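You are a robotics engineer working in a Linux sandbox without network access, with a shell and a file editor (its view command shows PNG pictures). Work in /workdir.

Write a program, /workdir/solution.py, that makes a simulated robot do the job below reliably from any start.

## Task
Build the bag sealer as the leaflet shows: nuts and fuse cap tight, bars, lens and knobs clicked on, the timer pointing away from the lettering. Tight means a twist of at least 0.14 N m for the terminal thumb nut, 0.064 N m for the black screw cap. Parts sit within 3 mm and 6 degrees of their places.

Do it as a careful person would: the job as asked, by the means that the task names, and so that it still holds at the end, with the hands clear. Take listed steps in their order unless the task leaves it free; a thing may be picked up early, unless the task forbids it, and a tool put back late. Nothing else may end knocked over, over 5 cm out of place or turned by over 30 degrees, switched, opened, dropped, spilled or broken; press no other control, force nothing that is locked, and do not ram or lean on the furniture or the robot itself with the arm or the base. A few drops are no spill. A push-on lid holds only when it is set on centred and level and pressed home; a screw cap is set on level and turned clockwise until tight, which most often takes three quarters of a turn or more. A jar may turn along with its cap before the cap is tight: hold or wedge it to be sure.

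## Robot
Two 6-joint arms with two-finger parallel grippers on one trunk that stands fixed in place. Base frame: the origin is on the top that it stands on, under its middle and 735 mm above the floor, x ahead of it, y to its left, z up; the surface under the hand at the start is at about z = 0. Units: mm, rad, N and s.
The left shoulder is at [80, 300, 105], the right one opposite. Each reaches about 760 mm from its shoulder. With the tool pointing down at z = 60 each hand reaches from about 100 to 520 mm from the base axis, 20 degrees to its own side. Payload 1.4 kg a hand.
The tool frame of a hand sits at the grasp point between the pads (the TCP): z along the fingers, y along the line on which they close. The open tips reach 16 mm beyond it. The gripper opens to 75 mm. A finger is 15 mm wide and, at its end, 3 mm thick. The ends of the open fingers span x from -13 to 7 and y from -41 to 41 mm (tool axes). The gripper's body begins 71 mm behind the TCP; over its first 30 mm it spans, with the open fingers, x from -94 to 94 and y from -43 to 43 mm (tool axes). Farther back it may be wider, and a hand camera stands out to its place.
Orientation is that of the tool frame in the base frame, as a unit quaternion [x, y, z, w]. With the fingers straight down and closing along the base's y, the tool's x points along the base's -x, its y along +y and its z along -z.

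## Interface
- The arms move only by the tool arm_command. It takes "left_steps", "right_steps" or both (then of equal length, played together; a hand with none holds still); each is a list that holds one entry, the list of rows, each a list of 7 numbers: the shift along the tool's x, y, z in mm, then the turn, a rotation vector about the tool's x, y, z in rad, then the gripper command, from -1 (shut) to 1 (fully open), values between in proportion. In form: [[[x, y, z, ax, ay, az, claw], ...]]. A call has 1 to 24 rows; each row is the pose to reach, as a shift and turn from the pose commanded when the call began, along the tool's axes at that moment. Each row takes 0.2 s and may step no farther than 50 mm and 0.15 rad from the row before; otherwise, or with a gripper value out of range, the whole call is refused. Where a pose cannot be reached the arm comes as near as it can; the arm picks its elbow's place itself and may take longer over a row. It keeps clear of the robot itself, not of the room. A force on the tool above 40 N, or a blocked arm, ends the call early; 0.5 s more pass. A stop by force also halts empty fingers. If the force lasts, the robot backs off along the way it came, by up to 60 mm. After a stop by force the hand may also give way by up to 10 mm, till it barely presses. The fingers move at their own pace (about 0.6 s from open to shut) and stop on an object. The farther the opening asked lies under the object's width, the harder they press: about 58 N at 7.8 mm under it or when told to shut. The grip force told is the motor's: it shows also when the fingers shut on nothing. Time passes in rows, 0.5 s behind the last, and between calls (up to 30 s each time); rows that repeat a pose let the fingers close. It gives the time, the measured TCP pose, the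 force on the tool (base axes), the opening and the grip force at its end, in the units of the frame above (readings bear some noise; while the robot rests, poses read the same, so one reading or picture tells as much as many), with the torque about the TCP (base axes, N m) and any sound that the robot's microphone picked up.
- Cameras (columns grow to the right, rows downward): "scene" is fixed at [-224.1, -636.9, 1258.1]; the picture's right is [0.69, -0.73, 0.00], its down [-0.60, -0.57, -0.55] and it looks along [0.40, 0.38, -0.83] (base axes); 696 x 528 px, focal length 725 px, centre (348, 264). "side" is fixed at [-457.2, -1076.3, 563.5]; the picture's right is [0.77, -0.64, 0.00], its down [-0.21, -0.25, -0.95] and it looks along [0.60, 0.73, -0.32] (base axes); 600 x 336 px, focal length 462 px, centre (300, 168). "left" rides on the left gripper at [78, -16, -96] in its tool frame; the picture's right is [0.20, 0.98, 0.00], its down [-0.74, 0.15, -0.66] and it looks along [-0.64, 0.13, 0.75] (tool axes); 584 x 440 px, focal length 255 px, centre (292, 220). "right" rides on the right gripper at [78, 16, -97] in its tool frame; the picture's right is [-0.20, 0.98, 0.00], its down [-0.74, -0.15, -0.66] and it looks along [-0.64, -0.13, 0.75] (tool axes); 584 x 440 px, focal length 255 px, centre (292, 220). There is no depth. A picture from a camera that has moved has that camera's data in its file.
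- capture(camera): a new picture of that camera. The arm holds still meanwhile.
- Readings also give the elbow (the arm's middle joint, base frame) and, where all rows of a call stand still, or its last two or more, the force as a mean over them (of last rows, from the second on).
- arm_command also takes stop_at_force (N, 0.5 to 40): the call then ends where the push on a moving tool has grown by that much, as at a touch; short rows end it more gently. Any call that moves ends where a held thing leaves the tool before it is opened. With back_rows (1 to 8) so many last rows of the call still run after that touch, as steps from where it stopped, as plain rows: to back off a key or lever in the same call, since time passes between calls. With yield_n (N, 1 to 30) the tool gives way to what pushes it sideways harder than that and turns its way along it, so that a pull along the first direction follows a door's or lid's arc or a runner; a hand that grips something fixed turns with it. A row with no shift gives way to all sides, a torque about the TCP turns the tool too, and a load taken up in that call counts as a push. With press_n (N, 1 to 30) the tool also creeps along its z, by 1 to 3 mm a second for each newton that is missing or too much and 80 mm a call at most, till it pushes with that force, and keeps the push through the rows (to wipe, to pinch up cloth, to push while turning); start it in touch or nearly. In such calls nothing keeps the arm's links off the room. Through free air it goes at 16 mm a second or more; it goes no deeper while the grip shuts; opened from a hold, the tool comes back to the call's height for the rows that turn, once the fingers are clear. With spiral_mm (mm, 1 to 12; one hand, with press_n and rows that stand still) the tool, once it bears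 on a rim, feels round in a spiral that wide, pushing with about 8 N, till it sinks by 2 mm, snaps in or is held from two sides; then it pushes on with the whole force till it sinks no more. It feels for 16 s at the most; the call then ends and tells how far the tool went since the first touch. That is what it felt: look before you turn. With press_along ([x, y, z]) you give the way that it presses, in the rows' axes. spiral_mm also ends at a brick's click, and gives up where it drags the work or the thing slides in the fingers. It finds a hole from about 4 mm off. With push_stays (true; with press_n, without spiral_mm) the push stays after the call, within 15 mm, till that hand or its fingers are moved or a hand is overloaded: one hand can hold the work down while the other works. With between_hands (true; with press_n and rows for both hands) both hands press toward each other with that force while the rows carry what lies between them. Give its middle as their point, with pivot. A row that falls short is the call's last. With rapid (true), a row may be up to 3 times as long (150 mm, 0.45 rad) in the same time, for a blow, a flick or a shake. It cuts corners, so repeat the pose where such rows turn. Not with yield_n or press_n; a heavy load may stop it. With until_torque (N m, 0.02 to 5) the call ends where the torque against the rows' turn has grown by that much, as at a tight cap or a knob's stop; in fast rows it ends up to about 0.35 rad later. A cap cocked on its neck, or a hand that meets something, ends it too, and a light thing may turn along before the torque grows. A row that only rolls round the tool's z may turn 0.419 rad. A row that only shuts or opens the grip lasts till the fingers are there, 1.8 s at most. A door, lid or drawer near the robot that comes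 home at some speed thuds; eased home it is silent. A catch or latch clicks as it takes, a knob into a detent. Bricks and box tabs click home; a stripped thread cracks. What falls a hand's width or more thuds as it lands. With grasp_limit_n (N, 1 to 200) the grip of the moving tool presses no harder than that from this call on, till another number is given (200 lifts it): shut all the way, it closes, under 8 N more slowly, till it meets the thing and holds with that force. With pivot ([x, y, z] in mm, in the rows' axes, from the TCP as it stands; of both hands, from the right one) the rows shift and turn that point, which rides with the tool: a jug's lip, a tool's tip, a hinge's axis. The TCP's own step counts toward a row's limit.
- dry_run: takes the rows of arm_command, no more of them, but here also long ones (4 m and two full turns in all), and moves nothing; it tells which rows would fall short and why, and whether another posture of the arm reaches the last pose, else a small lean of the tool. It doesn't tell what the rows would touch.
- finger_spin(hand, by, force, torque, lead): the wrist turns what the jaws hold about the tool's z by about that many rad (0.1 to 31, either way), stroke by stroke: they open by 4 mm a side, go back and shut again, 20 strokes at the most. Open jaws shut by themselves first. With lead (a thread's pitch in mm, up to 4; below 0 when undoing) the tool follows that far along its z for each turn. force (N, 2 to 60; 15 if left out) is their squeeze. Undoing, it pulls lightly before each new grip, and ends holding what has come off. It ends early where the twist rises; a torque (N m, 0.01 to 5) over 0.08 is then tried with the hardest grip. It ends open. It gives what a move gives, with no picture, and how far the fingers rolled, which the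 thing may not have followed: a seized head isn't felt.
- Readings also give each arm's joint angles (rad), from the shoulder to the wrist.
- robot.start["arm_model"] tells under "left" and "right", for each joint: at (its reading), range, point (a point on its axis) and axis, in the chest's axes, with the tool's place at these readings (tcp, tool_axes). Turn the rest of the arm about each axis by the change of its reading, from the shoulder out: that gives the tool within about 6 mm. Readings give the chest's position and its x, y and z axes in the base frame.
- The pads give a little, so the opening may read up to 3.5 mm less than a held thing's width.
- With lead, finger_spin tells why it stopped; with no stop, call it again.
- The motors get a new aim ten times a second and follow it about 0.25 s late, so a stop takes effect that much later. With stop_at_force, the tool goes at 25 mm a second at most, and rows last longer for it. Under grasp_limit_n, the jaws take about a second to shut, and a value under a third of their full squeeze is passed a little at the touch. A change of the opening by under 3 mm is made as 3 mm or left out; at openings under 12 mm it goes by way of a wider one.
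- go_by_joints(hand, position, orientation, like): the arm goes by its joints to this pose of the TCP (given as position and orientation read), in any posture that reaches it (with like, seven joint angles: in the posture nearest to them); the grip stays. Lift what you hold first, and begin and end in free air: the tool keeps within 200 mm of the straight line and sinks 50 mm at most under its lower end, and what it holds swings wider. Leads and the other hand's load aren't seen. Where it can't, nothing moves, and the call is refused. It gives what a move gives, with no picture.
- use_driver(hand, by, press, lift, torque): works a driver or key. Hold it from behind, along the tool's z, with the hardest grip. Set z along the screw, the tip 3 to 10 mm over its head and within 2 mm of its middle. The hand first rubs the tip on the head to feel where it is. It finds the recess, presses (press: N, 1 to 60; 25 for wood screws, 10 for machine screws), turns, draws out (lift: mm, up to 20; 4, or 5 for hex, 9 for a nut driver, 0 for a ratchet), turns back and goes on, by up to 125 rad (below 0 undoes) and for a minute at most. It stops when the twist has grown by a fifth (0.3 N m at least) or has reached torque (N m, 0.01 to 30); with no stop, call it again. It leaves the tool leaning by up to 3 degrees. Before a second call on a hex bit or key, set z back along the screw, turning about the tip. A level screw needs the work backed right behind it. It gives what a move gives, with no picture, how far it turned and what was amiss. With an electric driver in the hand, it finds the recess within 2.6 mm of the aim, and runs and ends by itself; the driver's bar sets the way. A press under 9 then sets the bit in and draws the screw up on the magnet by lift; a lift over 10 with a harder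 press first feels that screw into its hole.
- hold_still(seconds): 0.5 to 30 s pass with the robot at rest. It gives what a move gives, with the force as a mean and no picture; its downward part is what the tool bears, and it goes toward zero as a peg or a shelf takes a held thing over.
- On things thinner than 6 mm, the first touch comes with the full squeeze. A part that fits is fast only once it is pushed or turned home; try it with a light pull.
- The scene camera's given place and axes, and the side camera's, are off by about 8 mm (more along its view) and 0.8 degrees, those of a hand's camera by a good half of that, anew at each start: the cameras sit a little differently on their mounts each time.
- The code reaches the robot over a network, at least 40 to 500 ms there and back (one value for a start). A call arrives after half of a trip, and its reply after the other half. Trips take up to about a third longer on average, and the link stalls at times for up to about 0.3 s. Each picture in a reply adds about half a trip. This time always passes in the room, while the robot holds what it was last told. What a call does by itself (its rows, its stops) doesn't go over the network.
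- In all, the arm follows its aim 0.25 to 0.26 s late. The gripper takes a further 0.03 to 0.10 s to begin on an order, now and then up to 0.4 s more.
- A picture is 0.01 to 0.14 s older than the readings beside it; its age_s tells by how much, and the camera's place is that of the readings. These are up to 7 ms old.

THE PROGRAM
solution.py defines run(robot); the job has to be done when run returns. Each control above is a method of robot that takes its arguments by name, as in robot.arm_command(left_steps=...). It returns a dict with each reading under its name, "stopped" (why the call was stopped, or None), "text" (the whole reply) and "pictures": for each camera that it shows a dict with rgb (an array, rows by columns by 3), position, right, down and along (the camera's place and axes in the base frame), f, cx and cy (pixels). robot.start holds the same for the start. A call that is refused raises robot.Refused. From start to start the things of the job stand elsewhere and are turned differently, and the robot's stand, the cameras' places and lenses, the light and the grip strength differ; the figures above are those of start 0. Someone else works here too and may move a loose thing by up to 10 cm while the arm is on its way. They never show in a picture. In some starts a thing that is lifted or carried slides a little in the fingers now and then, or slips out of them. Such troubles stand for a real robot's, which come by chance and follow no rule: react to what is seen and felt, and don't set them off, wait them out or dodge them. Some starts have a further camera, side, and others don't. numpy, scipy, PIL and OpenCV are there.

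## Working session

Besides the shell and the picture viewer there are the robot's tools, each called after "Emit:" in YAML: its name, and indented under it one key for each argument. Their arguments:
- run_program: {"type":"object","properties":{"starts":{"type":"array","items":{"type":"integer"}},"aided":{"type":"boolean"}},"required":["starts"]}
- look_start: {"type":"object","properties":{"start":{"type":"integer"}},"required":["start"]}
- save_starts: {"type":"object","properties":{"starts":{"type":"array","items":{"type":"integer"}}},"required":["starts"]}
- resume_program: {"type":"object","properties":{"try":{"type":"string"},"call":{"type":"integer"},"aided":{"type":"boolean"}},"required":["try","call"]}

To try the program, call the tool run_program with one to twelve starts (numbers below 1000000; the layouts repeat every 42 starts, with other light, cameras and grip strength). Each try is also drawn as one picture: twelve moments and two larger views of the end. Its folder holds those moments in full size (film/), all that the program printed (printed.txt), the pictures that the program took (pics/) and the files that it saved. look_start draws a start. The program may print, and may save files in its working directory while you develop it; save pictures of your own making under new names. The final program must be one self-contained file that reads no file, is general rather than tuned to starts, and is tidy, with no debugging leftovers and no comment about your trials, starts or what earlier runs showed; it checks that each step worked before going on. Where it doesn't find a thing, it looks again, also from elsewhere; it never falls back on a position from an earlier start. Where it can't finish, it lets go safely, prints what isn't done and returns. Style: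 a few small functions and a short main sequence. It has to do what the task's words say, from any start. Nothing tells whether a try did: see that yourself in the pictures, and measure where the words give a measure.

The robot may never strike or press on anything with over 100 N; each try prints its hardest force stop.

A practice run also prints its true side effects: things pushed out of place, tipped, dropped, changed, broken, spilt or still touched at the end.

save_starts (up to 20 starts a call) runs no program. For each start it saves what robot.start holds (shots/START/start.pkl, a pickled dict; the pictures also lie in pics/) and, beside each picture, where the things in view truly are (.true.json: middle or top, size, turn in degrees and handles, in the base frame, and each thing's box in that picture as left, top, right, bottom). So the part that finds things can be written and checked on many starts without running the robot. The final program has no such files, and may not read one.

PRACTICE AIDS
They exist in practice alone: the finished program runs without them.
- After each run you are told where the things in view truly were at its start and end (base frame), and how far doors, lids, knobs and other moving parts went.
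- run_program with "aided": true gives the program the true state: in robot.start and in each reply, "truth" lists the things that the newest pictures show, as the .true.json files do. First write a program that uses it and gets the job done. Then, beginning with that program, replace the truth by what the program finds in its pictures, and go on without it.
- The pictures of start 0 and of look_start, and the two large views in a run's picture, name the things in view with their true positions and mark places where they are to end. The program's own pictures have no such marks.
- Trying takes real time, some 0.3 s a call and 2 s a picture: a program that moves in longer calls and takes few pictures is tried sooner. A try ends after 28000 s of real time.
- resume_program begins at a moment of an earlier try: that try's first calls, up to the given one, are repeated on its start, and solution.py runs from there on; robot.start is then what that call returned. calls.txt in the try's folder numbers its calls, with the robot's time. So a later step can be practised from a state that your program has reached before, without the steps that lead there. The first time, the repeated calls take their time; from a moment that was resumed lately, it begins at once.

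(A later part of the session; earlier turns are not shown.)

Emit:
run_program:
  starts: [204,205,206,207,208,209,237,241,210,213,225,233]
  aided: false

```text
start 204: the program ran to its end; ended at 1956 s after 1104 calls; force stops 0; side effects: none; picture: runs/041_start204/film.png
truly, at the start (base frame, mm): sealer body middle [249.0, 16.0, 53.0], turned -86.0 degrees; white insulator bar middle [304.0, 345.0, 14.0], turned -92.0 degrees; heating strip middle [358.0, 343.0, 17.0], turned -92.0 degrees; brown non-stick cover middle [410.0, 341.0, 16.0], turned -92.0 degrees; return spring middle [220.0, 323.0, 27.0], turned 72.0 degrees; sealer arm middle [402.0, -28.0, 31.0], turned -92.0 degrees; red hinge pin middle [214.0, -395.0, 15.0], turned 141.0 degrees; fuse middle [216.0, -253.0, 22.0], turned -90.0 degrees; terminal thumb nut middle [223.0, 425.0, 13.0], turned 119.0 degrees; terminal thumb nut middle [393.0, 430.0, 13.0], turned 178.0 degrees; clamp bar middle [336.0, -284.0, 21.0], turned -90.0 degrees; clamp bar middle [384.0, -284.0, 21.0], turned -90.0 degrees; black push knob middle [394.0, -405.0, 23.0], turned -91.0 degrees; black screw cap middle [216.0, -308.0, 21.0], turned -90.0 degrees; orange lamp lens middle [298.0, -345.0, 14.0], turned -99.0 degrees; white timer knob middle [274.0, -278.0, 15.0], turned -90.0 degrees
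truly, at the end (base frame, mm): sealer body middle [249.0, 16.0, 53.0], turned -86.0 degrees; white insulator bar middle [266.0, -51.0, 70.0], turned 94.0 degrees; heating strip middle [266.0, -50.0, 80.0], turned 94.0 degrees; brown non-stick cover middle [267.0, -51.0, 72.0], turned 94.0 degrees; return spring middle [258.0, 64.0, 83.0], turned -29.0 degrees; sealer arm middle [259.0, 44.0, 118.0], turned -86.0 degrees; red hinge pin middle [244.0, 166.0, 92.0], turned -85.0 degrees; terminal thumb nut middle [273.0, -133.0, 89.0], turned 4.0 degrees; terminal thumb nut middle [260.0, 31.0, 89.0], turned 4.0 degrees; clamp bar middle [285.0, -50.0, 79.0], turned -86.0 degrees; clamp bar middle [248.0, -52.0, 79.0], turned -85.0 degrees; black push knob middle [269.0, -86.0, 162.0], turned -11.0 degrees; black screw cap middle [209.0, 53.0, 83.0], turned -86.0 degrees; orange lamp lens middle [210.0, 1.0, 70.0], turned -15.0 degrees; white timer knob middle [209.0, 111.0, 73.0], turned -87.0 degrees; sealer parts tray middle [326.0, 344.0, 9.0], turned -92.0 degrees
The sealer is built.

start 205: the program ran to its end; ended at 2294 s after 1386 calls; force stops 0; side effects: none; picture: runs/041_start205/film.png
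truly, at the start (base frame, mm): sealer body middle [258.0, 78.0, 53.0], turned -99.0 degrees; white insulator bar middle [333.0, 386.0, 14.0], turned -89.0 degrees; heating strip middle [387.0, 387.0, 17.0], turned -89.0 degrees; brown non-stick cover middle [439.0, 387.0, 16.0], turned -89.0 degrees; return spring middle [291.0, 299.0, 27.0], turned -139.0 degrees; sealer arm middle [422.0, 96.0, 31.0], turned -85.0 degrees; red hinge pin middle [510.0, -373.0, 9.0], turned -101.0 degrees; fuse middle [271.0, -180.0, 22.0], turned -91.0 degrees; terminal thumb nut middle [251.0, 467.0, 13.0], turned 104.0 degrees; terminal thumb nut middle [280.0, 386.0, 13.0], turned -89.0 degrees; clamp bar middle [390.0, -212.0, 21.0], turned -91.0 degrees; clamp bar middle [438.0, -213.0, 21.0], turned -91.0 degrees; black push knob middle [418.0, -337.0, 23.0], turned -93.0 degrees; black screw cap middle [326.0, -246.0, 18.0], turned -175.0 degrees; orange lamp lens middle [254.0, -221.0, 14.0], turned -64.0 degrees; white timer knob middle [312.0, -172.0, 15.0], turned -80.0 degrees
truly, at the end (base frame, mm): sealer body middle [258.0, 78.0, 53.0], turned -99.0 degrees; white insulator bar middle [259.0, 9.0, 70.0], turned 81.0 degrees; heating strip middle [258.0, 8.0, 80.0], turned 81.0 degrees; brown non-stick cover middle [258.0, 9.0, 72.0], turned 81.0 degrees; return spring middle [277.0, 122.0, 83.0], turned -164.0 degrees; sealer arm middle [273.0, 102.0, 118.0], turned -100.0 degrees; red hinge pin middle [288.0, 225.0, 92.0], turned -99.0 degrees; terminal thumb nut middle [245.0, -72.0, 89.0], turned -15.0 degrees; terminal thumb nut middle [272.0, 90.0, 89.0], turned 167.0 degrees; clamp bar middle [277.0, 6.0, 79.0], turned -99.0 degrees; clamp bar middle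 [240.0, 12.0, 79.0], turned -99.0 degrees; black push knob middle [250.0, -26.0, 162.0], turned -58.0 degrees; black screw cap middle [228.0, 123.0, 83.0], turned 174.0 degrees; orange lamp lens middle [216.0, 72.0, 70.0], turned 1.0 degrees; white timer knob middle [241.0, 180.0, 73.0], turned -101.0 degrees; sealer parts tray middle [355.0, 387.0, 9.0], turned -89.0 degrees
The sealer is built.

start 206: the program ran to its end; ended at 2810 s after 1580 calls; force stops 0; side effects: none; picture: runs/041_start206/film.png
truly, at the start (base frame, mm): sealer body middle [303.0, -47.0, 53.0], turned -99.0 degrees; white insulator bar middle [345.0, 290.0, 14.0], turned -91.0 degrees; heating strip middle [399.0, 289.0, 17.0], turned -91.0 degrees; brown non-stick cover middle [451.0, 289.0, 16.0], turned -91.0 degrees; sealer arm middle [447.0, -30.0, 31.0], turned -92.0 degrees; red hinge pin middle [313.0, -388.0, 15.0], turned 11.0 degrees; terminal thumb nut middle [277.0, 328.0, 13.0], turned 66.0 degrees; terminal thumb nut middle [307.0, 367.0, 13.0], turned -72.0 degrees; clamp bar middle [383.0, -329.0, 21.0], turned -89.0 degrees; clamp bar middle [431.0, -328.0, 21.0], turned -89.0 degrees; black push knob middle [399.0, -448.0, 23.0], turned 30.0 degrees; black screw cap middle [263.0, -356.0, 21.0], turned -89.0 degrees; orange lamp lens middle [239.0, -425.0, 14.0], turned 163.0 degrees; white timer knob middle [317.0, -288.0, 15.0], turned 44.0 degrees; sealer parts tray middle [367.0, 289.0, 9.0], turned -91.0 degrees; sealer fittings tray middle [343.0, -365.0, 9.0], turned -89.0 degrees
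truly, at the end (base frame, mm): sealer body middle [303.0, -47.0, 53.0], turned -99.0 degrees; white insulator bar middle [304.0, -116.0, 70.0], turned 81.0 degrees; heating strip middle [304.0, -115.0, 80.0], turned 81.0 degrees; brown non-stick cover middle [305.0, -117.0, 72.0], turned -99.0 degrees; return spring middle [322.0, -2.0, 83.0], turned -88.0 degrees; sealer arm middle [318.0, -22.0, 118.0], turned -100.0 degrees; red hinge pin middle [332.0, 101.0, 92.0], turned -99.0 degrees; terminal thumb nut middle [291.0, -197.0, 89.0], turned 16.0 degrees; terminal thumb nut middle [317.0, -35.0, 89.0], turned 177.0 degrees; clamp bar middle [285.0, -113.0, 79.0], turned 81.0 degrees; clamp bar middle [322.0, -119.0, 79.0], turned 81.0 degrees; black push knob middle [295.0, -150.0, 162.0], turned 109.0 degrees; black screw cap middle [273.0, -1.0, 83.0], turned 6.0 degrees; orange lamp lens middle [261.0, -52.0, 70.0], turned 110.0 degrees; white timer knob middle [286.0, 55.0, 73.0], turned -101.0 degrees; sealer fittings tray middle [344.0, -365.0, 9.0], turned -89.0 degrees
Looking round anew, as the lens does not go in.
The sealer is built.

start 207: the program ran to its end; ended at 2103 s after 1260 calls; force stops 0; side effects: none; picture: runs/041_start207/film.png
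truly, at the start (base frame, mm): sealer body middle [289.0, -38.0, 53.0], turned -90.0 degrees; white insulator bar middle [343.0, 285.0, 14.0], turned -90.0 degrees; heating strip middle [397.0, 285.0, 17.0], turned -90.0 degrees; brown non-stick cover middle [449.0, 285.0, 16.0], turned -90.0 degrees; sealer arm middle [418.0, -5.0, 31.0], turned -80.0 degrees; red hinge pin middle [235.0, -428.0, 15.0], turned 75.0 degrees; terminal thumb nut middle [356.0, 403.0, 9.0], turned 171.0 degrees; terminal thumb nut middle [259.0, 399.0, 9.0], turned 1.0 degrees; clamp bar middle [373.0, -329.0, 21.0], turned -96.0 degrees; clamp bar middle [420.0, -335.0, 21.0], turned -96.0 degrees; black push knob middle [397.0, -428.0, 23.0], turned -96.0 degrees; black screw cap middle [253.0, -319.0, 18.0], turned 170.0 degrees; orange lamp lens middle [326.0, -308.0, 14.0], turned -137.0 degrees; white timer knob middle [319.0, -376.0, 15.0], turned -95.0 degrees; sealer parts tray middle [365.0, 285.0, 9.0], turned -90.0 degrees; sealer fittings tray middle [329.0, -360.0, 9.0], turned -96.0 degrees
truly, at the end (base frame, mm): sealer body middle [290.0, -38.0, 53.0], turned -90.0 degrees; white insulator bar middle [302.0, -106.0, 70.0], turned -90.0 degrees; heating strip middle [302.0, -106.0, 80.0], turned -91.0 degrees; brown non-stick cover middle [302.0, -106.0, 72.0], turned -90.0 degrees; return spring middle [302.0, 9.0, 83.0], turned -80.0 degrees; sealer arm middle [302.0, -11.0, 118.0], turned -91.0 degrees; red hinge pin middle [296.0, 112.0, 92.0], turned -90.0 degrees; terminal thumb nut middle [302.0, -24.0, 89.0], turned -16.0 degrees; terminal thumb nut middle [301.0, -188.0, 89.0], turned 161.0 degrees; clamp bar middle [320.0, -107.0, 79.0], turned -90.0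 degrees; clamp bar middle [282.0, -106.0, 79.0], turned 89.0 degrees; black push knob middle [301.0, -142.0, 163.0], turned -36.0 degrees; black screw cap middle [253.0, 2.0, 83.0], turned -164.0 degrees; orange lamp lens middle [250.0, -50.0, 70.0], turned -91.0 degrees; white timer knob middle [257.0, 60.0, 73.0], turned -90.0 degrees; sealer fittings tray middle [329.0, -360.0, 9.0], turned -96.0 degrees
The sealer is built.

start 208: the program ran to its end; ended at 2462 s after 1301 calls; force stops 0; side effects: none; picture: runs/041_start208/film.png
truly, at the start (base frame, mm): sealer body middle [309.0, -51.0, 53.0], turned -94.0 degrees; white insulator bar middle [343.0, 285.0, 14.0], turned -90.0 degrees; heating strip middle [397.0, 285.0, 17.0], turned -90.0 degrees; brown non-stick cover middle [449.0, 285.0, 16.0], turned -90.0 degrees; return spring middle [209.0, 234.0, 21.0], turned -131.0 degrees; sealer arm middle [448.0, -66.0, 31.0], turned -106.0 degrees; red hinge pin middle [545.0, -367.0, 9.0], turned 11.0 degrees; fuse middle [285.0, -290.0, 22.0], turned -90.0 degrees; terminal thumb nut middle [260.0, 333.0, 13.0], turned 91.0 degrees; terminal thumb nut middle [449.0, 377.0, 13.0], turned -49.0 degrees; clamp bar middle [405.0, -320.0, 21.0], turned -90.0 degrees; clamp bar middle [453.0, -320.0, 21.0], turned -90.0 degrees; black push knob middle [230.0, -343.0, 17.0], turned -14.0 degrees; black screw cap middle [290.0, -394.0, 18.0], turned -175.0 degrees; orange lamp lens middle [342.0, -357.0, 14.0], turned -75.0 degrees; white timer knob middle [353.0, -299.0, 15.0], turned -156.0 degrees
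truly, at the end (base frame, mm): sealer body middle [309.0, -51.0, 53.0], turned -94.0 degrees; white insulator bar middle [317.0, -120.0, 70.0], turned -94.0 degrees; heating strip middle [316.0, -120.0, 80.0], turned -94.0 degrees; brown non-stick cover middle [317.0, -119.0, 72.0], turned -94.0 degrees; return spring middle [324.0, -5.0, 83.0], turned -91.0 degrees; sealer arm middle [324.0, -25.0, 118.0], turned -93.0 degrees; red hinge pin middle [324.0, 98.0, 92.0], turned -94.0 degrees; fuse middle [274.0, -9.0, 78.0], turned 161.0 degrees; terminal thumb nut middle [311.0, -202.0, 89.0], turned -106.0 degrees; terminal thumb nut middle [322.0, -38.0, 89.0], turned 133.0 degrees; clamp bar middle [297.0, -119.0, 79.0], turned 86.0 degrees; clamp bar middle [335.0, -121.0, 79.0], turned 86.0 degrees; black push knob middle [316.0, -156.0, 163.0], turned -16.0 degrees; black screw cap middle [274.0, -9.0, 83.0], turned 162.0 degrees; orange lamp lens middle [268.0, -61.0, 70.0], turned -18.0 degrees; white timer knob middle [282.0, 49.0, 73.0], turned -92.0 degrees
The sealer is built.

start 209: the program ran to its end; ended at 3094 s after 1613 calls; force stops 0; side effects: none; picture: runs/041_start209/film.png
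truly, at the start (base frame, mm): sealer body middle [302.0, 63.0, 53.0], turned -82.0 degrees; white insulator bar middle [343.0, 385.0, 14.0], turned -90.0 degrees; heating strip middle [397.0, 385.0, 17.0], turned -90.0 degrees; brown non-stick cover middle [449.0, 385.0, 16.0], turned -90.0 degrees; return spring middle [167.0, 271.0, 21.0], turned -124.0 degrees; sealer arm middle [432.0, 98.0, 31.0], turned -91.0 degrees; red hinge pin middle [504.0, -339.0, 9.0], turned -168.0 degrees; terminal thumb nut middle [307.0, 437.0, 13.0], turned -50.0 degrees; clamp bar middle [405.0, -220.0, 21.0], turned -90.0 degrees; clamp bar middle [453.0, -220.0, 21.0], turned -90.0 degrees; black push knob middle [440.0, -315.0, 23.0], turned -90.0 degrees; black screw cap middle [298.0, -310.0, 18.0], turned 52.0 degrees; orange lamp lens middle [337.0, -131.0, 8.0], turned -168.0 degrees; white timer knob middle [346.0, -247.0, 15.0], turned 4.0 degrees; sealer fittings tray middle [365.0, -255.0, 9.0], turned -90.0 degrees; sealer parts tray middle [365.0, 385.0, 9.0], turned -90.0 degrees
truly, at the end (base frame, mm): sealer body middle [302.0, 63.0, 53.0], turned -82.0 degrees; white insulator bar middle [324.0, -3.0, 70.0], turned 98.0 degrees; heating strip middle [323.0, -2.0, 80.0], turned 98.0 degrees; brown non-stick cover middle [324.0, -1.0, 72.0], turned 98.0 degrees; return spring middle [307.0, 111.0, 83.0], turned -86.0 degrees; sealer arm middle [309.0, 91.0, 118.0], turned -82.0 degrees; red hinge pin middle [285.0, 212.0, 92.0], turned 92.0 degrees; terminal thumb nut middle [312.0, 78.0, 89.0], turned -147.0 degrees; terminal thumb nut middle [335.0, -84.0, 89.0], turned -114.0 degrees; clamp bar middle [342.0, 0.0, 79.0], turned -81.0 degrees; clamp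 bar middle [305.0, -6.0, 79.0], turned -82.0 degrees; black push knob middle [325.0, -39.0, 162.0], turned -51.0 degrees; black screw cap middle [259.0, 97.0, 83.0], turned -175.0 degrees; orange lamp lens middle [264.0, 45.0, 70.0], turned 144.0 degrees; white timer knob middle [255.0, 155.0, 73.0], turned -81.0 degrees; sealer parts tray middle [365.0, 385.0, 9.0], turned -90.0 degrees
Looking round anew, as the insulator is not where it was.
The sealer is built.

start 237: the program ran to its end; ended at 3304 s after 1825 calls; force stops 0; side effects: none; picture: runs/041_start237/film.png
truly, at the start (base frame, mm): sealer body middle [261.0, 120.0, 53.0], turned 92.0 degrees; white insulator bar middle [375.0, 454.0, 14.0], turned -80.0 degrees; heating strip middle [428.0, 463.0, 17.0], turned -80.0 degrees; brown non-stick cover middle [479.0, 472.0, 16.0], turned -80.0 degrees; return spring middle [165.0, 337.0, 21.0], turned -137.0 degrees; sealer arm middle [434.0, 107.0, 31.0], turned -90.0 degrees; red hinge pin middle [262.0, -317.0, 9.0], turned -88.0 degrees; terminal thumb nut middle [312.0, 504.0, 13.0], turned -80.0 degrees; terminal thumb nut middle [236.0, 481.0, 7.0], turned -55.0 degrees; clamp bar middle [389.0, -155.0, 21.0], turned -94.0 degrees; clamp bar middle [436.0, -159.0, 21.0], turned -94.0 degrees; black push knob middle [388.0, -263.0, 23.0], turned -41.0 degrees; black screw cap middle [192.0, -162.0, 12.0], turned 162.0 degrees; orange lamp lens middle [318.0, -271.0, 14.0], turned -134.0 degrees; white timer knob middle [340.0, -129.0, 15.0], turned 85.0 degrees; sealer fittings tray middle [346.0, -187.0, 9.0], turned -94.0 degrees
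truly, at the end (base frame, mm): sealer body middle [261.0, 120.0, 53.0], turned 92.0 degrees; white insulator bar middle [246.0, 188.0, 70.0], turned 92.0 degrees; heating strip middle [246.0, 188.0, 80.0], turned 91.0 degrees; brown non-stick cover middle [246.0, 187.0, 72.0], turned -89.0 degrees; return spring middle [250.0, 73.0, 83.0], turned 0.0 degrees; sealer arm middle [249.0, 93.0, 118.0], turned 92.0 degrees; red hinge pin middle [260.0, -30.0, 92.0], turned 91.0 degrees; terminal thumb nut middle [249.0, 106.0, 89.0], turned 149.0 degrees; terminal thumb nut middle [245.0, 270.0, 89.0], turned -113.0 degrees; clamp bar middle [266.0, 188.0, 79.0], turned -88.0 degrees; clamp bar middle [228.0, 187.0, 79.0], turned -89.0 degrees; black push knob middle [245.0, 223.0, 163.0], turned -53.0 degrees; black screw cap middle [299.0, 81.0, 83.0], turned -177.0 degrees; orange lamp lens middle [300.0, 133.0, 70.0], turned -148.0 degrees; white timer knob middle [296.0, 23.0, 73.0], turned 90.0 degrees; sealer parts tray middle [396.0, 458.0, 9.0], turned -80.0 degrees
Looking round anew, as the nut is not where it was.
Looking round anew, as the right arm refused a move: row 5 steps farther than a row can; nothing moved.
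Looking round anew, as the cap does not come tight.
The sealer is built.

start 241: the program ran to its end; ended at 2509 s after 1523 calls; force stops 0; side effects: none; picture: runs/041_start241/film.png
truly, at the start (base frame, mm): sealer body middle [260.0, 123.0, 53.0], turned -104.0 degrees; white insulator bar middle [343.0, 435.0, 14.0], turned -90.0 degrees; heating strip middle [397.0, 435.0, 17.0], turned -90.0 degrees; brown non-stick cover middle [456.0, 472.0, 16.0], turned -85.0 degrees; return spring middle [182.0, 382.0, 21.0], turned 151.0 degrees; sealer arm middle [433.0, 105.0, 31.0], turned -93.0 degrees; red hinge pin middle [270.0, -290.0, 15.0], turned 171.0 degrees; terminal thumb nut middle [257.0, 549.0, 9.0], turned -19.0 degrees; terminal thumb nut middle [266.0, 458.0, 13.0], turned 28.0 degrees; clamp bar middle [393.0, -178.0, 21.0], turned -90.0 degrees; clamp bar middle [441.0, -178.0, 21.0], turned -90.0 degrees; black push knob middle [443.0, -302.0, 23.0], turned 149.0 degrees; black screw cap middle [288.0, -180.0, 17.0], turned -87.0 degrees; white timer knob middle [333.0, -229.0, 15.0], turned 44.0 degrees; sealer fittings tray middle [353.0, -212.0, 9.0], turned -90.0 degrees; sealer parts tray middle [365.0, 435.0, 9.0], turned -90.0 degrees
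truly, at the end (base frame, mm): sealer body middle [260.0, 123.0, 53.0], turned -105.0 degrees; white insulator bar middle [255.0, 54.0, 70.0], turned 75.0 degrees; heating strip middle [255.0, 55.0, 80.0], turned 75.0 degrees; brown non-stick cover middle [256.0, 54.0, 72.0], turned 75.0 degrees; return spring middle [283.0, 165.0, 83.0], turned 46.0 degrees; sealer arm middle [277.0, 146.0, 118.0], turned -105.0 degrees; red hinge pin middle [303.0, 267.0, 92.0], turned -105.0 degrees; terminal thumb nut middle [234.0, -26.0, 89.0], turned 147.0 degrees; terminal thumb nut middle [275.0, 133.0, 89.0], turned -77.0 degrees; clamp bar middle [236.0, 59.0, 79.0], turned -105.0 degrees; clamp bar middle [273.0, 49.0, 79.0], turned -105.0 degrees; black push knob middle [243.0, 20.0, 162.0], turned -166.0 degrees; black screw cap middle [234.0, 171.0, 83.0], turned -177.0 degrees; orange lamp lens middle [218.0, 121.0, 70.0], turned 136.0 degrees; white timer knob middle [252.0, 226.0, 73.0], turned -106.0 degrees; sealer parts tray middle [365.0, 435.0, 9.0], turned -90.0 degrees
Looking round anew, as the lens is not where it was.
Looking round anew, as the pin does not come over its place.
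The sealer is built.

start 210: the program ran to its end; ended at 2334 s after 1231 calls; force stops 0; side effects: none; picture: runs/041_start210/film.png
truly, at the start (base frame, mm): sealer body middle [277.0, -54.0, 53.0], turned -83.0 degrees; white insulator bar middle [352.0, 306.0, 14.0], turned -88.0 degrees; heating strip middle [406.0, 308.0, 17.0], turned -88.0 degrees; brown non-stick cover middle [458.0, 309.0, 16.0], turned -88.0 degrees; return spring middle [175.0, 240.0, 21.0], turned 144.0 degrees; sealer arm middle [443.0, 8.0, 31.0], turned -93.0 degrees; red hinge pin middle [310.0, -449.0, 15.0], turned -159.0 degrees; fuse middle [285.0, -290.0, 22.0], turned -90.0 degrees; terminal thumb nut middle [236.0, 310.0, 7.0], turned -8.0 degrees; terminal thumb nut middle [470.0, 391.0, 13.0], turned -90.0 degrees; clamp bar middle [405.0, -320.0, 21.0], turned -90.0 degrees; clamp bar middle [453.0, -320.0, 21.0], turned -90.0 degrees; black push knob middle [422.0, -417.0, 23.0], turned -30.0 degrees; black screw cap middle [371.0, -481.0, 11.0], turned -85.0 degrees; orange lamp lens middle [294.0, -335.0, 14.0], turned -166.0 degrees; white timer knob middle [292.0, -382.0, 15.0], turned 78.0 degrees
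truly, at the end (base frame, mm): sealer body middle [276.0, -54.0, 53.0], turned -83.0 degrees; white insulator bar middle [297.0, -120.0, 70.0], turned 97.0 degrees; heating strip middle [295.0, -120.0, 80.0], turned 97.0 degrees; brown non-stick cover middle [297.0, -119.0, 72.0], turned -83.0 degrees; return spring middle [283.0, -6.0, 83.0], turned 77.0 degrees; sealer arm middle [285.0, -26.0, 118.0], turned -84.0 degrees; red hinge pin middle [265.0, 96.0, 92.0], turned -84.0 degrees; fuse middle [235.0, -19.0, 78.0], turned -38.0 degrees; terminal thumb nut middle [305.0, -202.0, 89.0], turned -61.0 degrees; terminal thumb nut middle [287.0, -39.0, 89.0], turned 130.0 degrees; clamp bar middle [315.0, -119.0, 79.0], turned -84.0 degrees; clamp bar middle [277.0, -123.0, 79.0], turned -84.0 degrees; black push knob middle [300.0, -156.0, 163.0], turned 23.0 degrees; black screw cap middle [235.0, -19.0, 83.0], turned -136.0 degrees; orange lamp lens middle [238.0, -71.0, 70.0], turned -114.0 degrees; white timer knob middle [232.0, 39.0, 73.0], turned -84.0 degrees
The sealer is built.

start 213: the program ran to its end; ended at 3069 s after 1829 calls; force stops 0; side effects: none; picture: runs/041_start213/film.png
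truly, at the start (base frame, mm): sealer body middle [315.0, 116.0, 53.0], turned -94.0 degrees; white insulator bar middle [343.0, 435.0, 14.0], turned -90.0 degrees; heating strip middle [397.0, 435.0, 17.0], turned -90.0 degrees; brown non-stick cover middle [449.0, 435.0, 16.0], turned -90.0 degrees; return spring middle [139.0, 406.0, 21.0], turned -42.0 degrees; sealer arm middle [438.0, 95.0, 31.0], turned -95.0 degrees; red hinge pin middle [280.0, -247.0, 15.0], turned 120.0 degrees; fuse middle [285.0, -140.0, 22.0], turned -90.0 degrees; terminal thumb nut middle [228.0, 509.0, 7.0], turned -61.0 degrees; terminal thumb nut middle [341.0, 551.0, 9.0], turned -168.0 degrees; clamp bar middle [392.0, -184.0, 13.0], turned 92.0 degrees; clamp bar middle [453.0, -170.0, 21.0], turned -90.0 degrees; black push knob middle [431.0, -278.0, 23.0], turned 92.0 degrees; black screw cap middle [297.0, -185.0, 18.0], turned -122.0 degrees; orange lamp lens middle [285.0, -293.0, 14.0], turned 176.0 degrees; white timer knob middle [340.0, -121.0, 15.0], turned 155.0 degrees
truly, at the end (base frame, mm): sealer body middle [315.0, 116.0, 53.0], turned -94.0 degrees; white insulator bar middle [323.0, 47.0, 70.0], turned 86.0 degrees; heating strip middle [322.0, 47.0, 80.0], turned 86.0 degrees; brown non-stick cover middle [323.0, 48.0, 72.0], turned 86.0 degrees; return spring middle [330.0, 163.0, 83.0], turned -61.0 degrees; sealer arm middle [329.0, 142.0, 118.0], turned -94.0 degrees; red hinge pin middle [332.0, 266.0, 92.0], turned -95.0 degrees; fuse middle [281.0, 159.0, 78.0], turned -61.0 degrees; terminal thumb nut middle [328.0, 129.0, 89.0], turned -157.0 degrees; terminal thumb nut middle [317.0, -34.0, 89.0], turned 28.0 degrees; clamp bar middle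 [304.0, 49.0, 79.0], turned 86.0 degrees; clamp bar middle [341.0, 46.0, 79.0], turned -94.0 degrees; black push knob middle [320.0, 12.0, 163.0], turned 119.0 degrees; black screw cap middle [281.0, 159.0, 83.0], turned -165.0 degrees; orange lamp lens middle [274.0, 107.0, 70.0], turned -51.0 degrees; white timer knob middle [289.0, 216.0, 73.0], turned -94.0 degrees
Looking round anew, as the insulator does not come over its place.
Looking round anew, as the fingers did not get round the insulator.
Looking round anew, as the pin does not come over its place.
The sealer is built.

start 225: the program ran to its end; ended at 2114 s after 1234 calls; force stops 0; side effects: none; picture: runs/041_start225/film.png
truly, at the start (base frame, mm): sealer body middle [302.0, -43.0, 53.0], turned -83.0 degrees; white insulator bar middle [332.0, 286.0, 14.0], turned -89.0 degrees; heating strip middle [386.0, 287.0, 17.0], turned -89.0 degrees; brown non-stick cover middle [438.0, 288.0, 16.0], turned -89.0 degrees; return spring middle [167.0, 188.0, 21.0], turned 129.0 degrees; sealer arm middle [426.0, -53.0, 31.0], turned -86.0 degrees; red hinge pin middle [338.0, -418.0, 15.0], turned -85.0 degrees; fuse middle [252.0, -299.0, 22.0], turned -85.0 degrees; terminal thumb nut middle [293.0, 379.0, 13.0], turned 73.0 degrees; terminal thumb nut middle [492.0, 370.0, 7.0], turned 29.0 degrees; clamp bar middle [374.0, -320.0, 21.0], turned -85.0 degrees; clamp bar middle [422.0, -316.0, 21.0], turned -85.0 degrees; black push knob middle [417.0, -412.0, 23.0], turned -85.0 degrees; black screw cap middle [306.0, -319.0, 18.0], turned 107.0 degrees; orange lamp lens middle [316.0, -377.0, 14.0], turned -39.0 degrees; white timer knob middle [257.0, -423.0,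 15.0], turned -17.0 degrees
truly, at the end (base frame, mm): sealer body middle [302.0, -43.0, 53.0], turned -83.0 degrees; heating strip middle [321.0, -109.0, 80.0], turned -84.0 degrees; brown non-stick cover middle [322.0, -109.0, 72.0], turned -83.0 degrees; return spring middle [307.0, 5.0, 83.0], turned 76.0 degrees; sealer arm middle [309.0, -15.0, 118.0], turned -84.0 degrees; red hinge pin middle [290.0, 107.0, 92.0], turned -83.0 degrees; fuse middle [260.0, -8.0, 78.0], turned -38.0 degrees; terminal thumb nut middle [331.0, -191.0, 89.0], turned 55.0 degrees; clamp bar middle [340.0, -107.0, 79.0], turned 97.0 degrees; clamp bar middle [303.0, -112.0, 79.0], turned 97.0 degrees; black push knob middle [323.0, -145.0, 163.0], turned -18.0 degrees; black screw cap middle [260.0, -8.0, 83.0], turned 167.0 degrees; orange lamp lens middle [263.0, -60.0, 70.0], turned 28.0 degrees; white timer knob middle [257.0, 50.0, 73.0], turned -83.0 degrees; sealer fittings tray middle [337.0, -358.0, 9.0], turned -85.0 degrees; sealer parts tray middle [354.0, 287.0, 9.0], turned -89.0 degrees
The sealer is built.

start 233: the program ran to its end; ended at 1835 s after 1016 calls; force stops 0; side effects: none; picture: runs/041_start233/film.png
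truly, at the start (base frame, mm): sealer body middle [294.0, 84.0, 53.0], turned -88.0 degrees; white insulator bar middle [359.0, 429.0, 14.0], turned -87.0 degrees; heating strip middle [413.0, 432.0, 17.0], turned -87.0 degrees; brown non-stick cover middle [465.0, 435.0, 16.0], turned -87.0 degrees; return spring middle [202.0, 337.0, 21.0], turned -138.0 degrees; sealer arm middle [411.0, 71.0, 31.0], turned -93.0 degrees; red hinge pin middle [320.0, -218.0, 15.0], turned 144.0 degrees; terminal thumb nut middle [270.0, 457.0, 13.0], turned -77.0 degrees; terminal thumb nut middle [306.0, 427.0, 13.0], turned -87.0 degrees; clamp bar middle [392.0, -207.0, 21.0], turned -97.0 degrees; clamp bar middle [439.0, -213.0, 21.0], turned -97.0 degrees; black push knob middle [414.0, -305.0, 23.0], turned -97.0 degrees; black screw cap middle [269.0, -216.0, 21.0], turned -97.0 degrees; orange lamp lens middle [246.0, -175.0, 14.0], turned -128.0 degrees; white timer knob middle [258.0, -312.0, 15.0], turned -67.0 degrees; sealer fittings tray middle [348.0, -236.0, 9.0], turned -97.0 degrees
truly, at the end (base frame, mm): sealer body middle [294.0, 84.0, 53.0], turned -88.0 degrees; white insulator bar middle [308.0, 17.0, 70.0], turned 92.0 degrees; heating strip middle [308.0, 16.0, 80.0], turned 92.0 degrees; brown non-stick cover middle [308.0, 17.0, 72.0], turned 92.0 degrees; return spring middle [304.0, 132.0, 83.0], turned 149.0 degrees; sealer arm middle [304.0, 112.0, 118.0], turned -89.0 degrees; red hinge pin middle [295.0, 235.0, 92.0], turned -88.0 degrees; terminal thumb nut middle [312.0, -65.0, 89.0], turned -59.0 degrees; terminal thumb nut middle [306.0, 99.0, 89.0], turned 157.0 degrees; clamp bar middle [328.0, 17.0, 79.0], turned -88.0 degrees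; clamp bar middle [290.0, 16.0, 79.0], turned -88.0 degrees; black push knob middle [306.0, -19.0, 162.0], turned 23.0 degrees; black screw cap middle [256.0, 123.0, 83.0], turned 8.0 degrees; orange lamp lens middle [255.0, 71.0, 70.0], turned -177.0 degrees; white timer knob middle [258.0, 181.0, 73.0], turned -87.0 degrees; sealer parts tray middle [381.0, 431.0, 9.0], turned -87.0 degrees
The sealer is built.
```

```bash
cd /workdir; cp solution.py tmp/final_041.py; rm -rf tmp/src_041; cp -r src tmp/src_041; head -3 tmp/end039.txt; cat tmp/chk.py; cat tmp/pick.py; ls runs/041_start225 runs/041_start225/film; cat runs/041_start225/printed.txt | head
```

```text
168:body 277 -55 -84;ins 297 -120 70 96;strip 296 -120 80 96;cover 297 -119 72 -84;spring 283 -6 83;arm 286 -26 118 -83;pin 265 96 92 -84;nut 305 -202 89;nut 287 -39 89;bar 277 -123 79 97;bar 315 -119 79 96;knob 302 -156 163;cap 235 -19 83;lens 238 -71 70;timer 233 39 73 -84
169:body 238 60 -115;ins 220 -6 70 65;strip 219 -6 80 65;cover 220 -7 72 65;spring 269 98 83;arm 260 80 118 -115;pin 306 194 92 -114;nut 185 -81 89;bar 237 -15 79 -115;bar 203 1 79 -115;knob 204 -38 162;cap 221 112 83;lens 196 66 70;timer 250 163 73 -111
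170:body 270 -28 -93;ins 279 -96 70 -93;strip 280 -96 80 -93;cover 279 -95 72 -93;spring 284 19 83;arm 283 -1 118 -93;pin 283 122 92 -92;nut 283 -14 89;nut 276 -178 89;bar 298 -97 79 87;bar 260 -95 79 88;knob 275 -132 163;cap 235 14 83;lens 230 -38 70;timer 242 72 73 -92
import numpy as np, sys
NOM = {'ins':[(68,12,70)],'strip':[(68,12,80)],'cover':[(68,12,72)],'spring':[(-48,12,83)],'arm':[(-26.5,12,118)],'pin':[(-150,6,92)],
       'nut':[(150,12,89),(-14,12,89)],'bar':[(68,30.8,79),(68,-6.8,79)],'knob':[(103.8,12,162.5)],'cap':[(-40,-37,83)],'fuse':[(-40,-37,78)],'lens':[(12,-40,70)],'timer':[(-98,-33,73)]}
def check(start, text):
    rows=[r.split() for r in text.split(';')]
    bx,by,ba=map(float,rows[0][1:4])
    best=None
    for da in np.linspace(-.5,.5,11):
        a=np.radians(ba+da); R=np.array([[np.cos(a),np.sin(a)],[-np.sin(a),np.cos(a)]])
        out=[]
        for r in rows[1:]:
            p=np.r_[R@(np.array(r[1:3],float)-[bx,by]),float(r[3])]
            d=min((p-n for n in NOM[r[0]]),key=np.linalg.norm)
            t=(float(r[4])-ba-da+180)%360-180 if len(r)>4 else None
            if t is not None and r[0] not in('timer','arm'): t=(t+90)%180-90
            out.append((r[0],d,t))
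        s=sum(d@d for _,d,_ in out)
        if best is None or s<best[0]: best=(s,out)
    out=best[1]; w=max(out,key=lambda o:np.linalg.norm(o[1])); wt=max((o for o in out if o[2] is not None),key=lambda o:abs(o[2]))
    names=[o[0] for o in out]; want='ins strip nut nut cover bar bar spring timer lens cap arm pin knob'.split()
    for n in names:
        if n in want: want.remove(n)
    print(start,'worst %s %.1f mm'%(w[0],np.linalg.norm(w[1])),w[1].round(1),'| worst turn %s %.1f'%(wt[0],wt[2]),'| not listed:',want)
for line in open(sys.argv[1]):
    if line.strip(): check(*line.strip().split(':'))
"""Montage of given pictures: RUN then START:BACK pairs (BACK counts from the last picture)."""
import sys, glob, os
from PIL import Image, ImageDraw
run=sys.argv[1]; tiles=[]
for a in sys.argv[2:]:
    s,b=a.split(':')
    fs=sorted(glob.glob(f'runs/{run}_start{s}/pics/*.png'),key=lambda f:int(os.path.basename(f).split('_')[0]))
    f=fs[-int(b)]; im=Image.open(f).convert('RGB'); ImageDraw.Draw(im).text((4,4),a+' '+os.path.basename(f),fill=(255,255,0)); tiles.append(im.resize((584,440)))
c=3; W=Image.new('RGB',(584*c,440*((len(tiles)+c-1)//c)))
for k,t in enumerate(tiles): W.paste(t,(584*(k%c),440*(k//c)))
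W.save('tmp/m.png')
runs/041_start225:
calls.txt
film
film.png
pics
printed.txt
solution.py

runs/041_start225/film:
00_0s.png
01_45s.png
02_90s.png
03_196s.png
04_304s.png
05_468s.png
06_723s.png
07_891s.png
08_1106s.png
09_1440s.png
10_1796s.png
11_2114s.png
The sealer is built.
```

```bash
cd /workdir; cat > tmp/end041.txt <<'E'
204:body 249 16 -86;ins 266 -51 70 94;strip 266 -50 80 94;cover 267 -51 72 94;spring 258 64 83;arm 259 44 118 -86;pin 244 166 92 -85;nut 273 -133 89;nut 260 31 89;bar 285 -50 79 -86;bar 248 -52 79 -85;knob 269 -86 162;cap 209 53 83;lens 210 1 70;timer 209 111 73 -87
205:body 258 78 -99;ins 259 9 70 81;strip 258 8 80 81;cover 258 9 72 81;spring 277 122 83;arm 273 102 118 -100;pin 288 225 92 -99;nut 245 -72 89;nut 272 90 89;bar 277 6 79 -99;bar 240 12 79 -99;knob 250 -26 162;cap 228 123 83;lens 216 72 70;timer 241 180 73 -101
206:body 303 -47 -99;ins 304 -116 70 81;strip 304 -115 80 81;cover 305 -117 72 -99;spring 322 -2 83;arm 318 -22 118 -100;pin 332 101 92 -99;nut 291 -197 89;nut 317 -35 89;bar 285 -113 79 81;bar 322 -119 79 81;knob 295 -150 162;cap 273 -1 83;lens 261 -52 70;timer 286 55 73 -101
207:body 290 -38 -90;ins 302 -106 70 -90;strip 302 -106 80 -91;cover 302 -106 72 -90;spring 302 9 83;arm 302 -11 118 -91;pin 296 112 92 -90;nut 302 -24 89;nut 301 -188 89;bar 320 -107 79 -90;bar 282 -106 79 89;knob 301 -142 163;cap 253 2 83;lens 250 -50 70;timer 257 60 73 -90
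208:body 309 -51 -94;ins 317 -120 70 -94;strip 316 -120 80 -94;cover 317 -119 72 -94;spring 324 -5 83;arm 324 -25 118 -93;pin 324 98 92 -94;fuse 274 -9 78;nut 311 -202 89;nut 322 -38 89;bar 297 -119 79 86;bar 335 -121 79 86;knob 316 -156 163;cap 274 -9 83;lens 268 -61 70;timer 282 49 73 -92
209:body 302 63 -82;ins 324 -3 70 98;strip 323 -2 80 98;cover 324 -1 72 98;spring 307 111 83;arm 309 91 118 -82;pin 285 212 92 92;nut 312 78 89;nut 335 -84 89;bar 342 0 79 -81;bar 305 -6 79 -82;knob 325 -39 162;cap 259 97 83;lens 264 45 70;timer 255 155 73 -81
237:body 261 120 92;ins 246 188 70 92;strip 246 188 80 91;cover 246 187 72 -89;spring 250 73 83;arm 249 93 118 92;pin 260 -30 92 91;nut 249 106 89;nut 245 270 89;bar 266 188 79 -88;bar 228 187 79 -89;knob 245 223 163;cap 299 81 83;lens 300 133 70;timer 296 23 73 90
241:body 260 123 -105;ins 255 54 70 75;strip 255 55 80 75;cover 256 54 72 75;spring 283 165 83;arm 277 146 118 -105;pin 303 267 92 -105;nut 234 -26 89;nut 275 133 89;bar 236 59 79 -105;bar 273 49 79 -105;knob 243 20 162;cap 234 171 83;lens 218 121 70;timer 252 226 73 -106
210:body 276 -54 -83;ins 297 -120 70 97;strip 295 -120 80 97;cover 297 -119 72 -83;spring 283 -6 83;arm 285 -26 118 -84;pin 265 96 92 -84;fuse 235 -19 78;nut 305 -202 89;nut 287 -39 89;bar 315 -119 79 -84;bar 277 -123 79 -84;knob 300 -156 163;cap 235 -19 83;lens 238 -71 70;timer 232 39 73 -84
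213:body 315 116 -94;ins 323 47 70 86;strip 322 47 80 86;cover 323 48 72 86;spring 330 163 83;arm 329 142 118 -94;pin 332 266 92 -95;fuse 281 159 78;nut 328 129 89;nut 317 -34 89;bar 304 49 79 86;bar 341 46 79 -94;knob 320 12 163;cap 281 159 83;lens 274 107 70;timer 289 216 73 -94
225:body 302 -43 -83;strip 321 -109 80 -84;cover 322 -109 72 -83;spring 307 5 83;arm 309 -15 118 -84;pin 290 107 92 -83;fuse 260 -8 78;nut 331 -191 89;bar 340 -107 79 97;bar 303 -112 79 97;knob 323 -145 163;cap 260 -8 83;lens 263 -60 70;timer 257 50 73 -83
233:body 294 84 -88;ins 308 17 70 92;strip 308 16 80 92;cover 308 17 72 92;spring 304 132 83;arm 304 112 118 -89;pin 295 235 92 -88;nut 312 -65 89;nut 306 99 89;bar 328 17 79 -88;bar 290 16 79 -88;knob 306 -19 162;cap 256 123 83;lens 255 71 70;timer 258 181 73 -87
E
python3 tmp/chk.py tmp/end041.txt; ls runs/041_start225/pics | wc -l; python3 tmp/pick.py 041 225:3 225:36 225:44 225:52 225:60 209:3
```

```text
204 worst spring 1.1 mm [0.8 0.7 0. ] | worst turn timer -1.4 | not listed: []
205 worst knob 2.8 mm [ 0.1 -2.7 -0.5] | worst turn timer -1.5 | not listed: []
206 worst knob 3.4 mm [-0.9 -3.2 -0.5] | worst turn timer -1.7 | not listed: []
207 worst bar 1.1 mm [ 0.9 -0.6  0. ] | worst turn strip -0.8 | not listed: []
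208 worst knob 1.7 mm [0.6 1.6 0.5] | worst turn timer 1.6 | not listed: []
209 worst knob 3.8 mm [ 0.4 -3.8 -0.5] | worst turn pin -6.2 | not listed: []
237 worst spring 1.4 mm [1.4 0.5 0. ] | worst turn timer -1.8 | not listed: []
241 worst knob 2.7 mm [ 0.2 -2.7 -0.5] | worst turn timer -1.5 | not listed: []
210 worst cover 1.7 mm [-1.   1.4  0. ] | worst turn arm -0.6 | not listed: []
213 worst pin 1.1 mm [-0.8  0.8  0. ] | worst turn pin -1.1 | not listed: []
225 worst knob 2.9 mm [-0.1 -2.9  0.5] | worst turn strip -0.6 | not listed: ['ins', 'nut']
233 worst knob 3.3 mm [-0.5 -3.2 -0.5] | worst turn timer 1.2 | not listed: []
398
```

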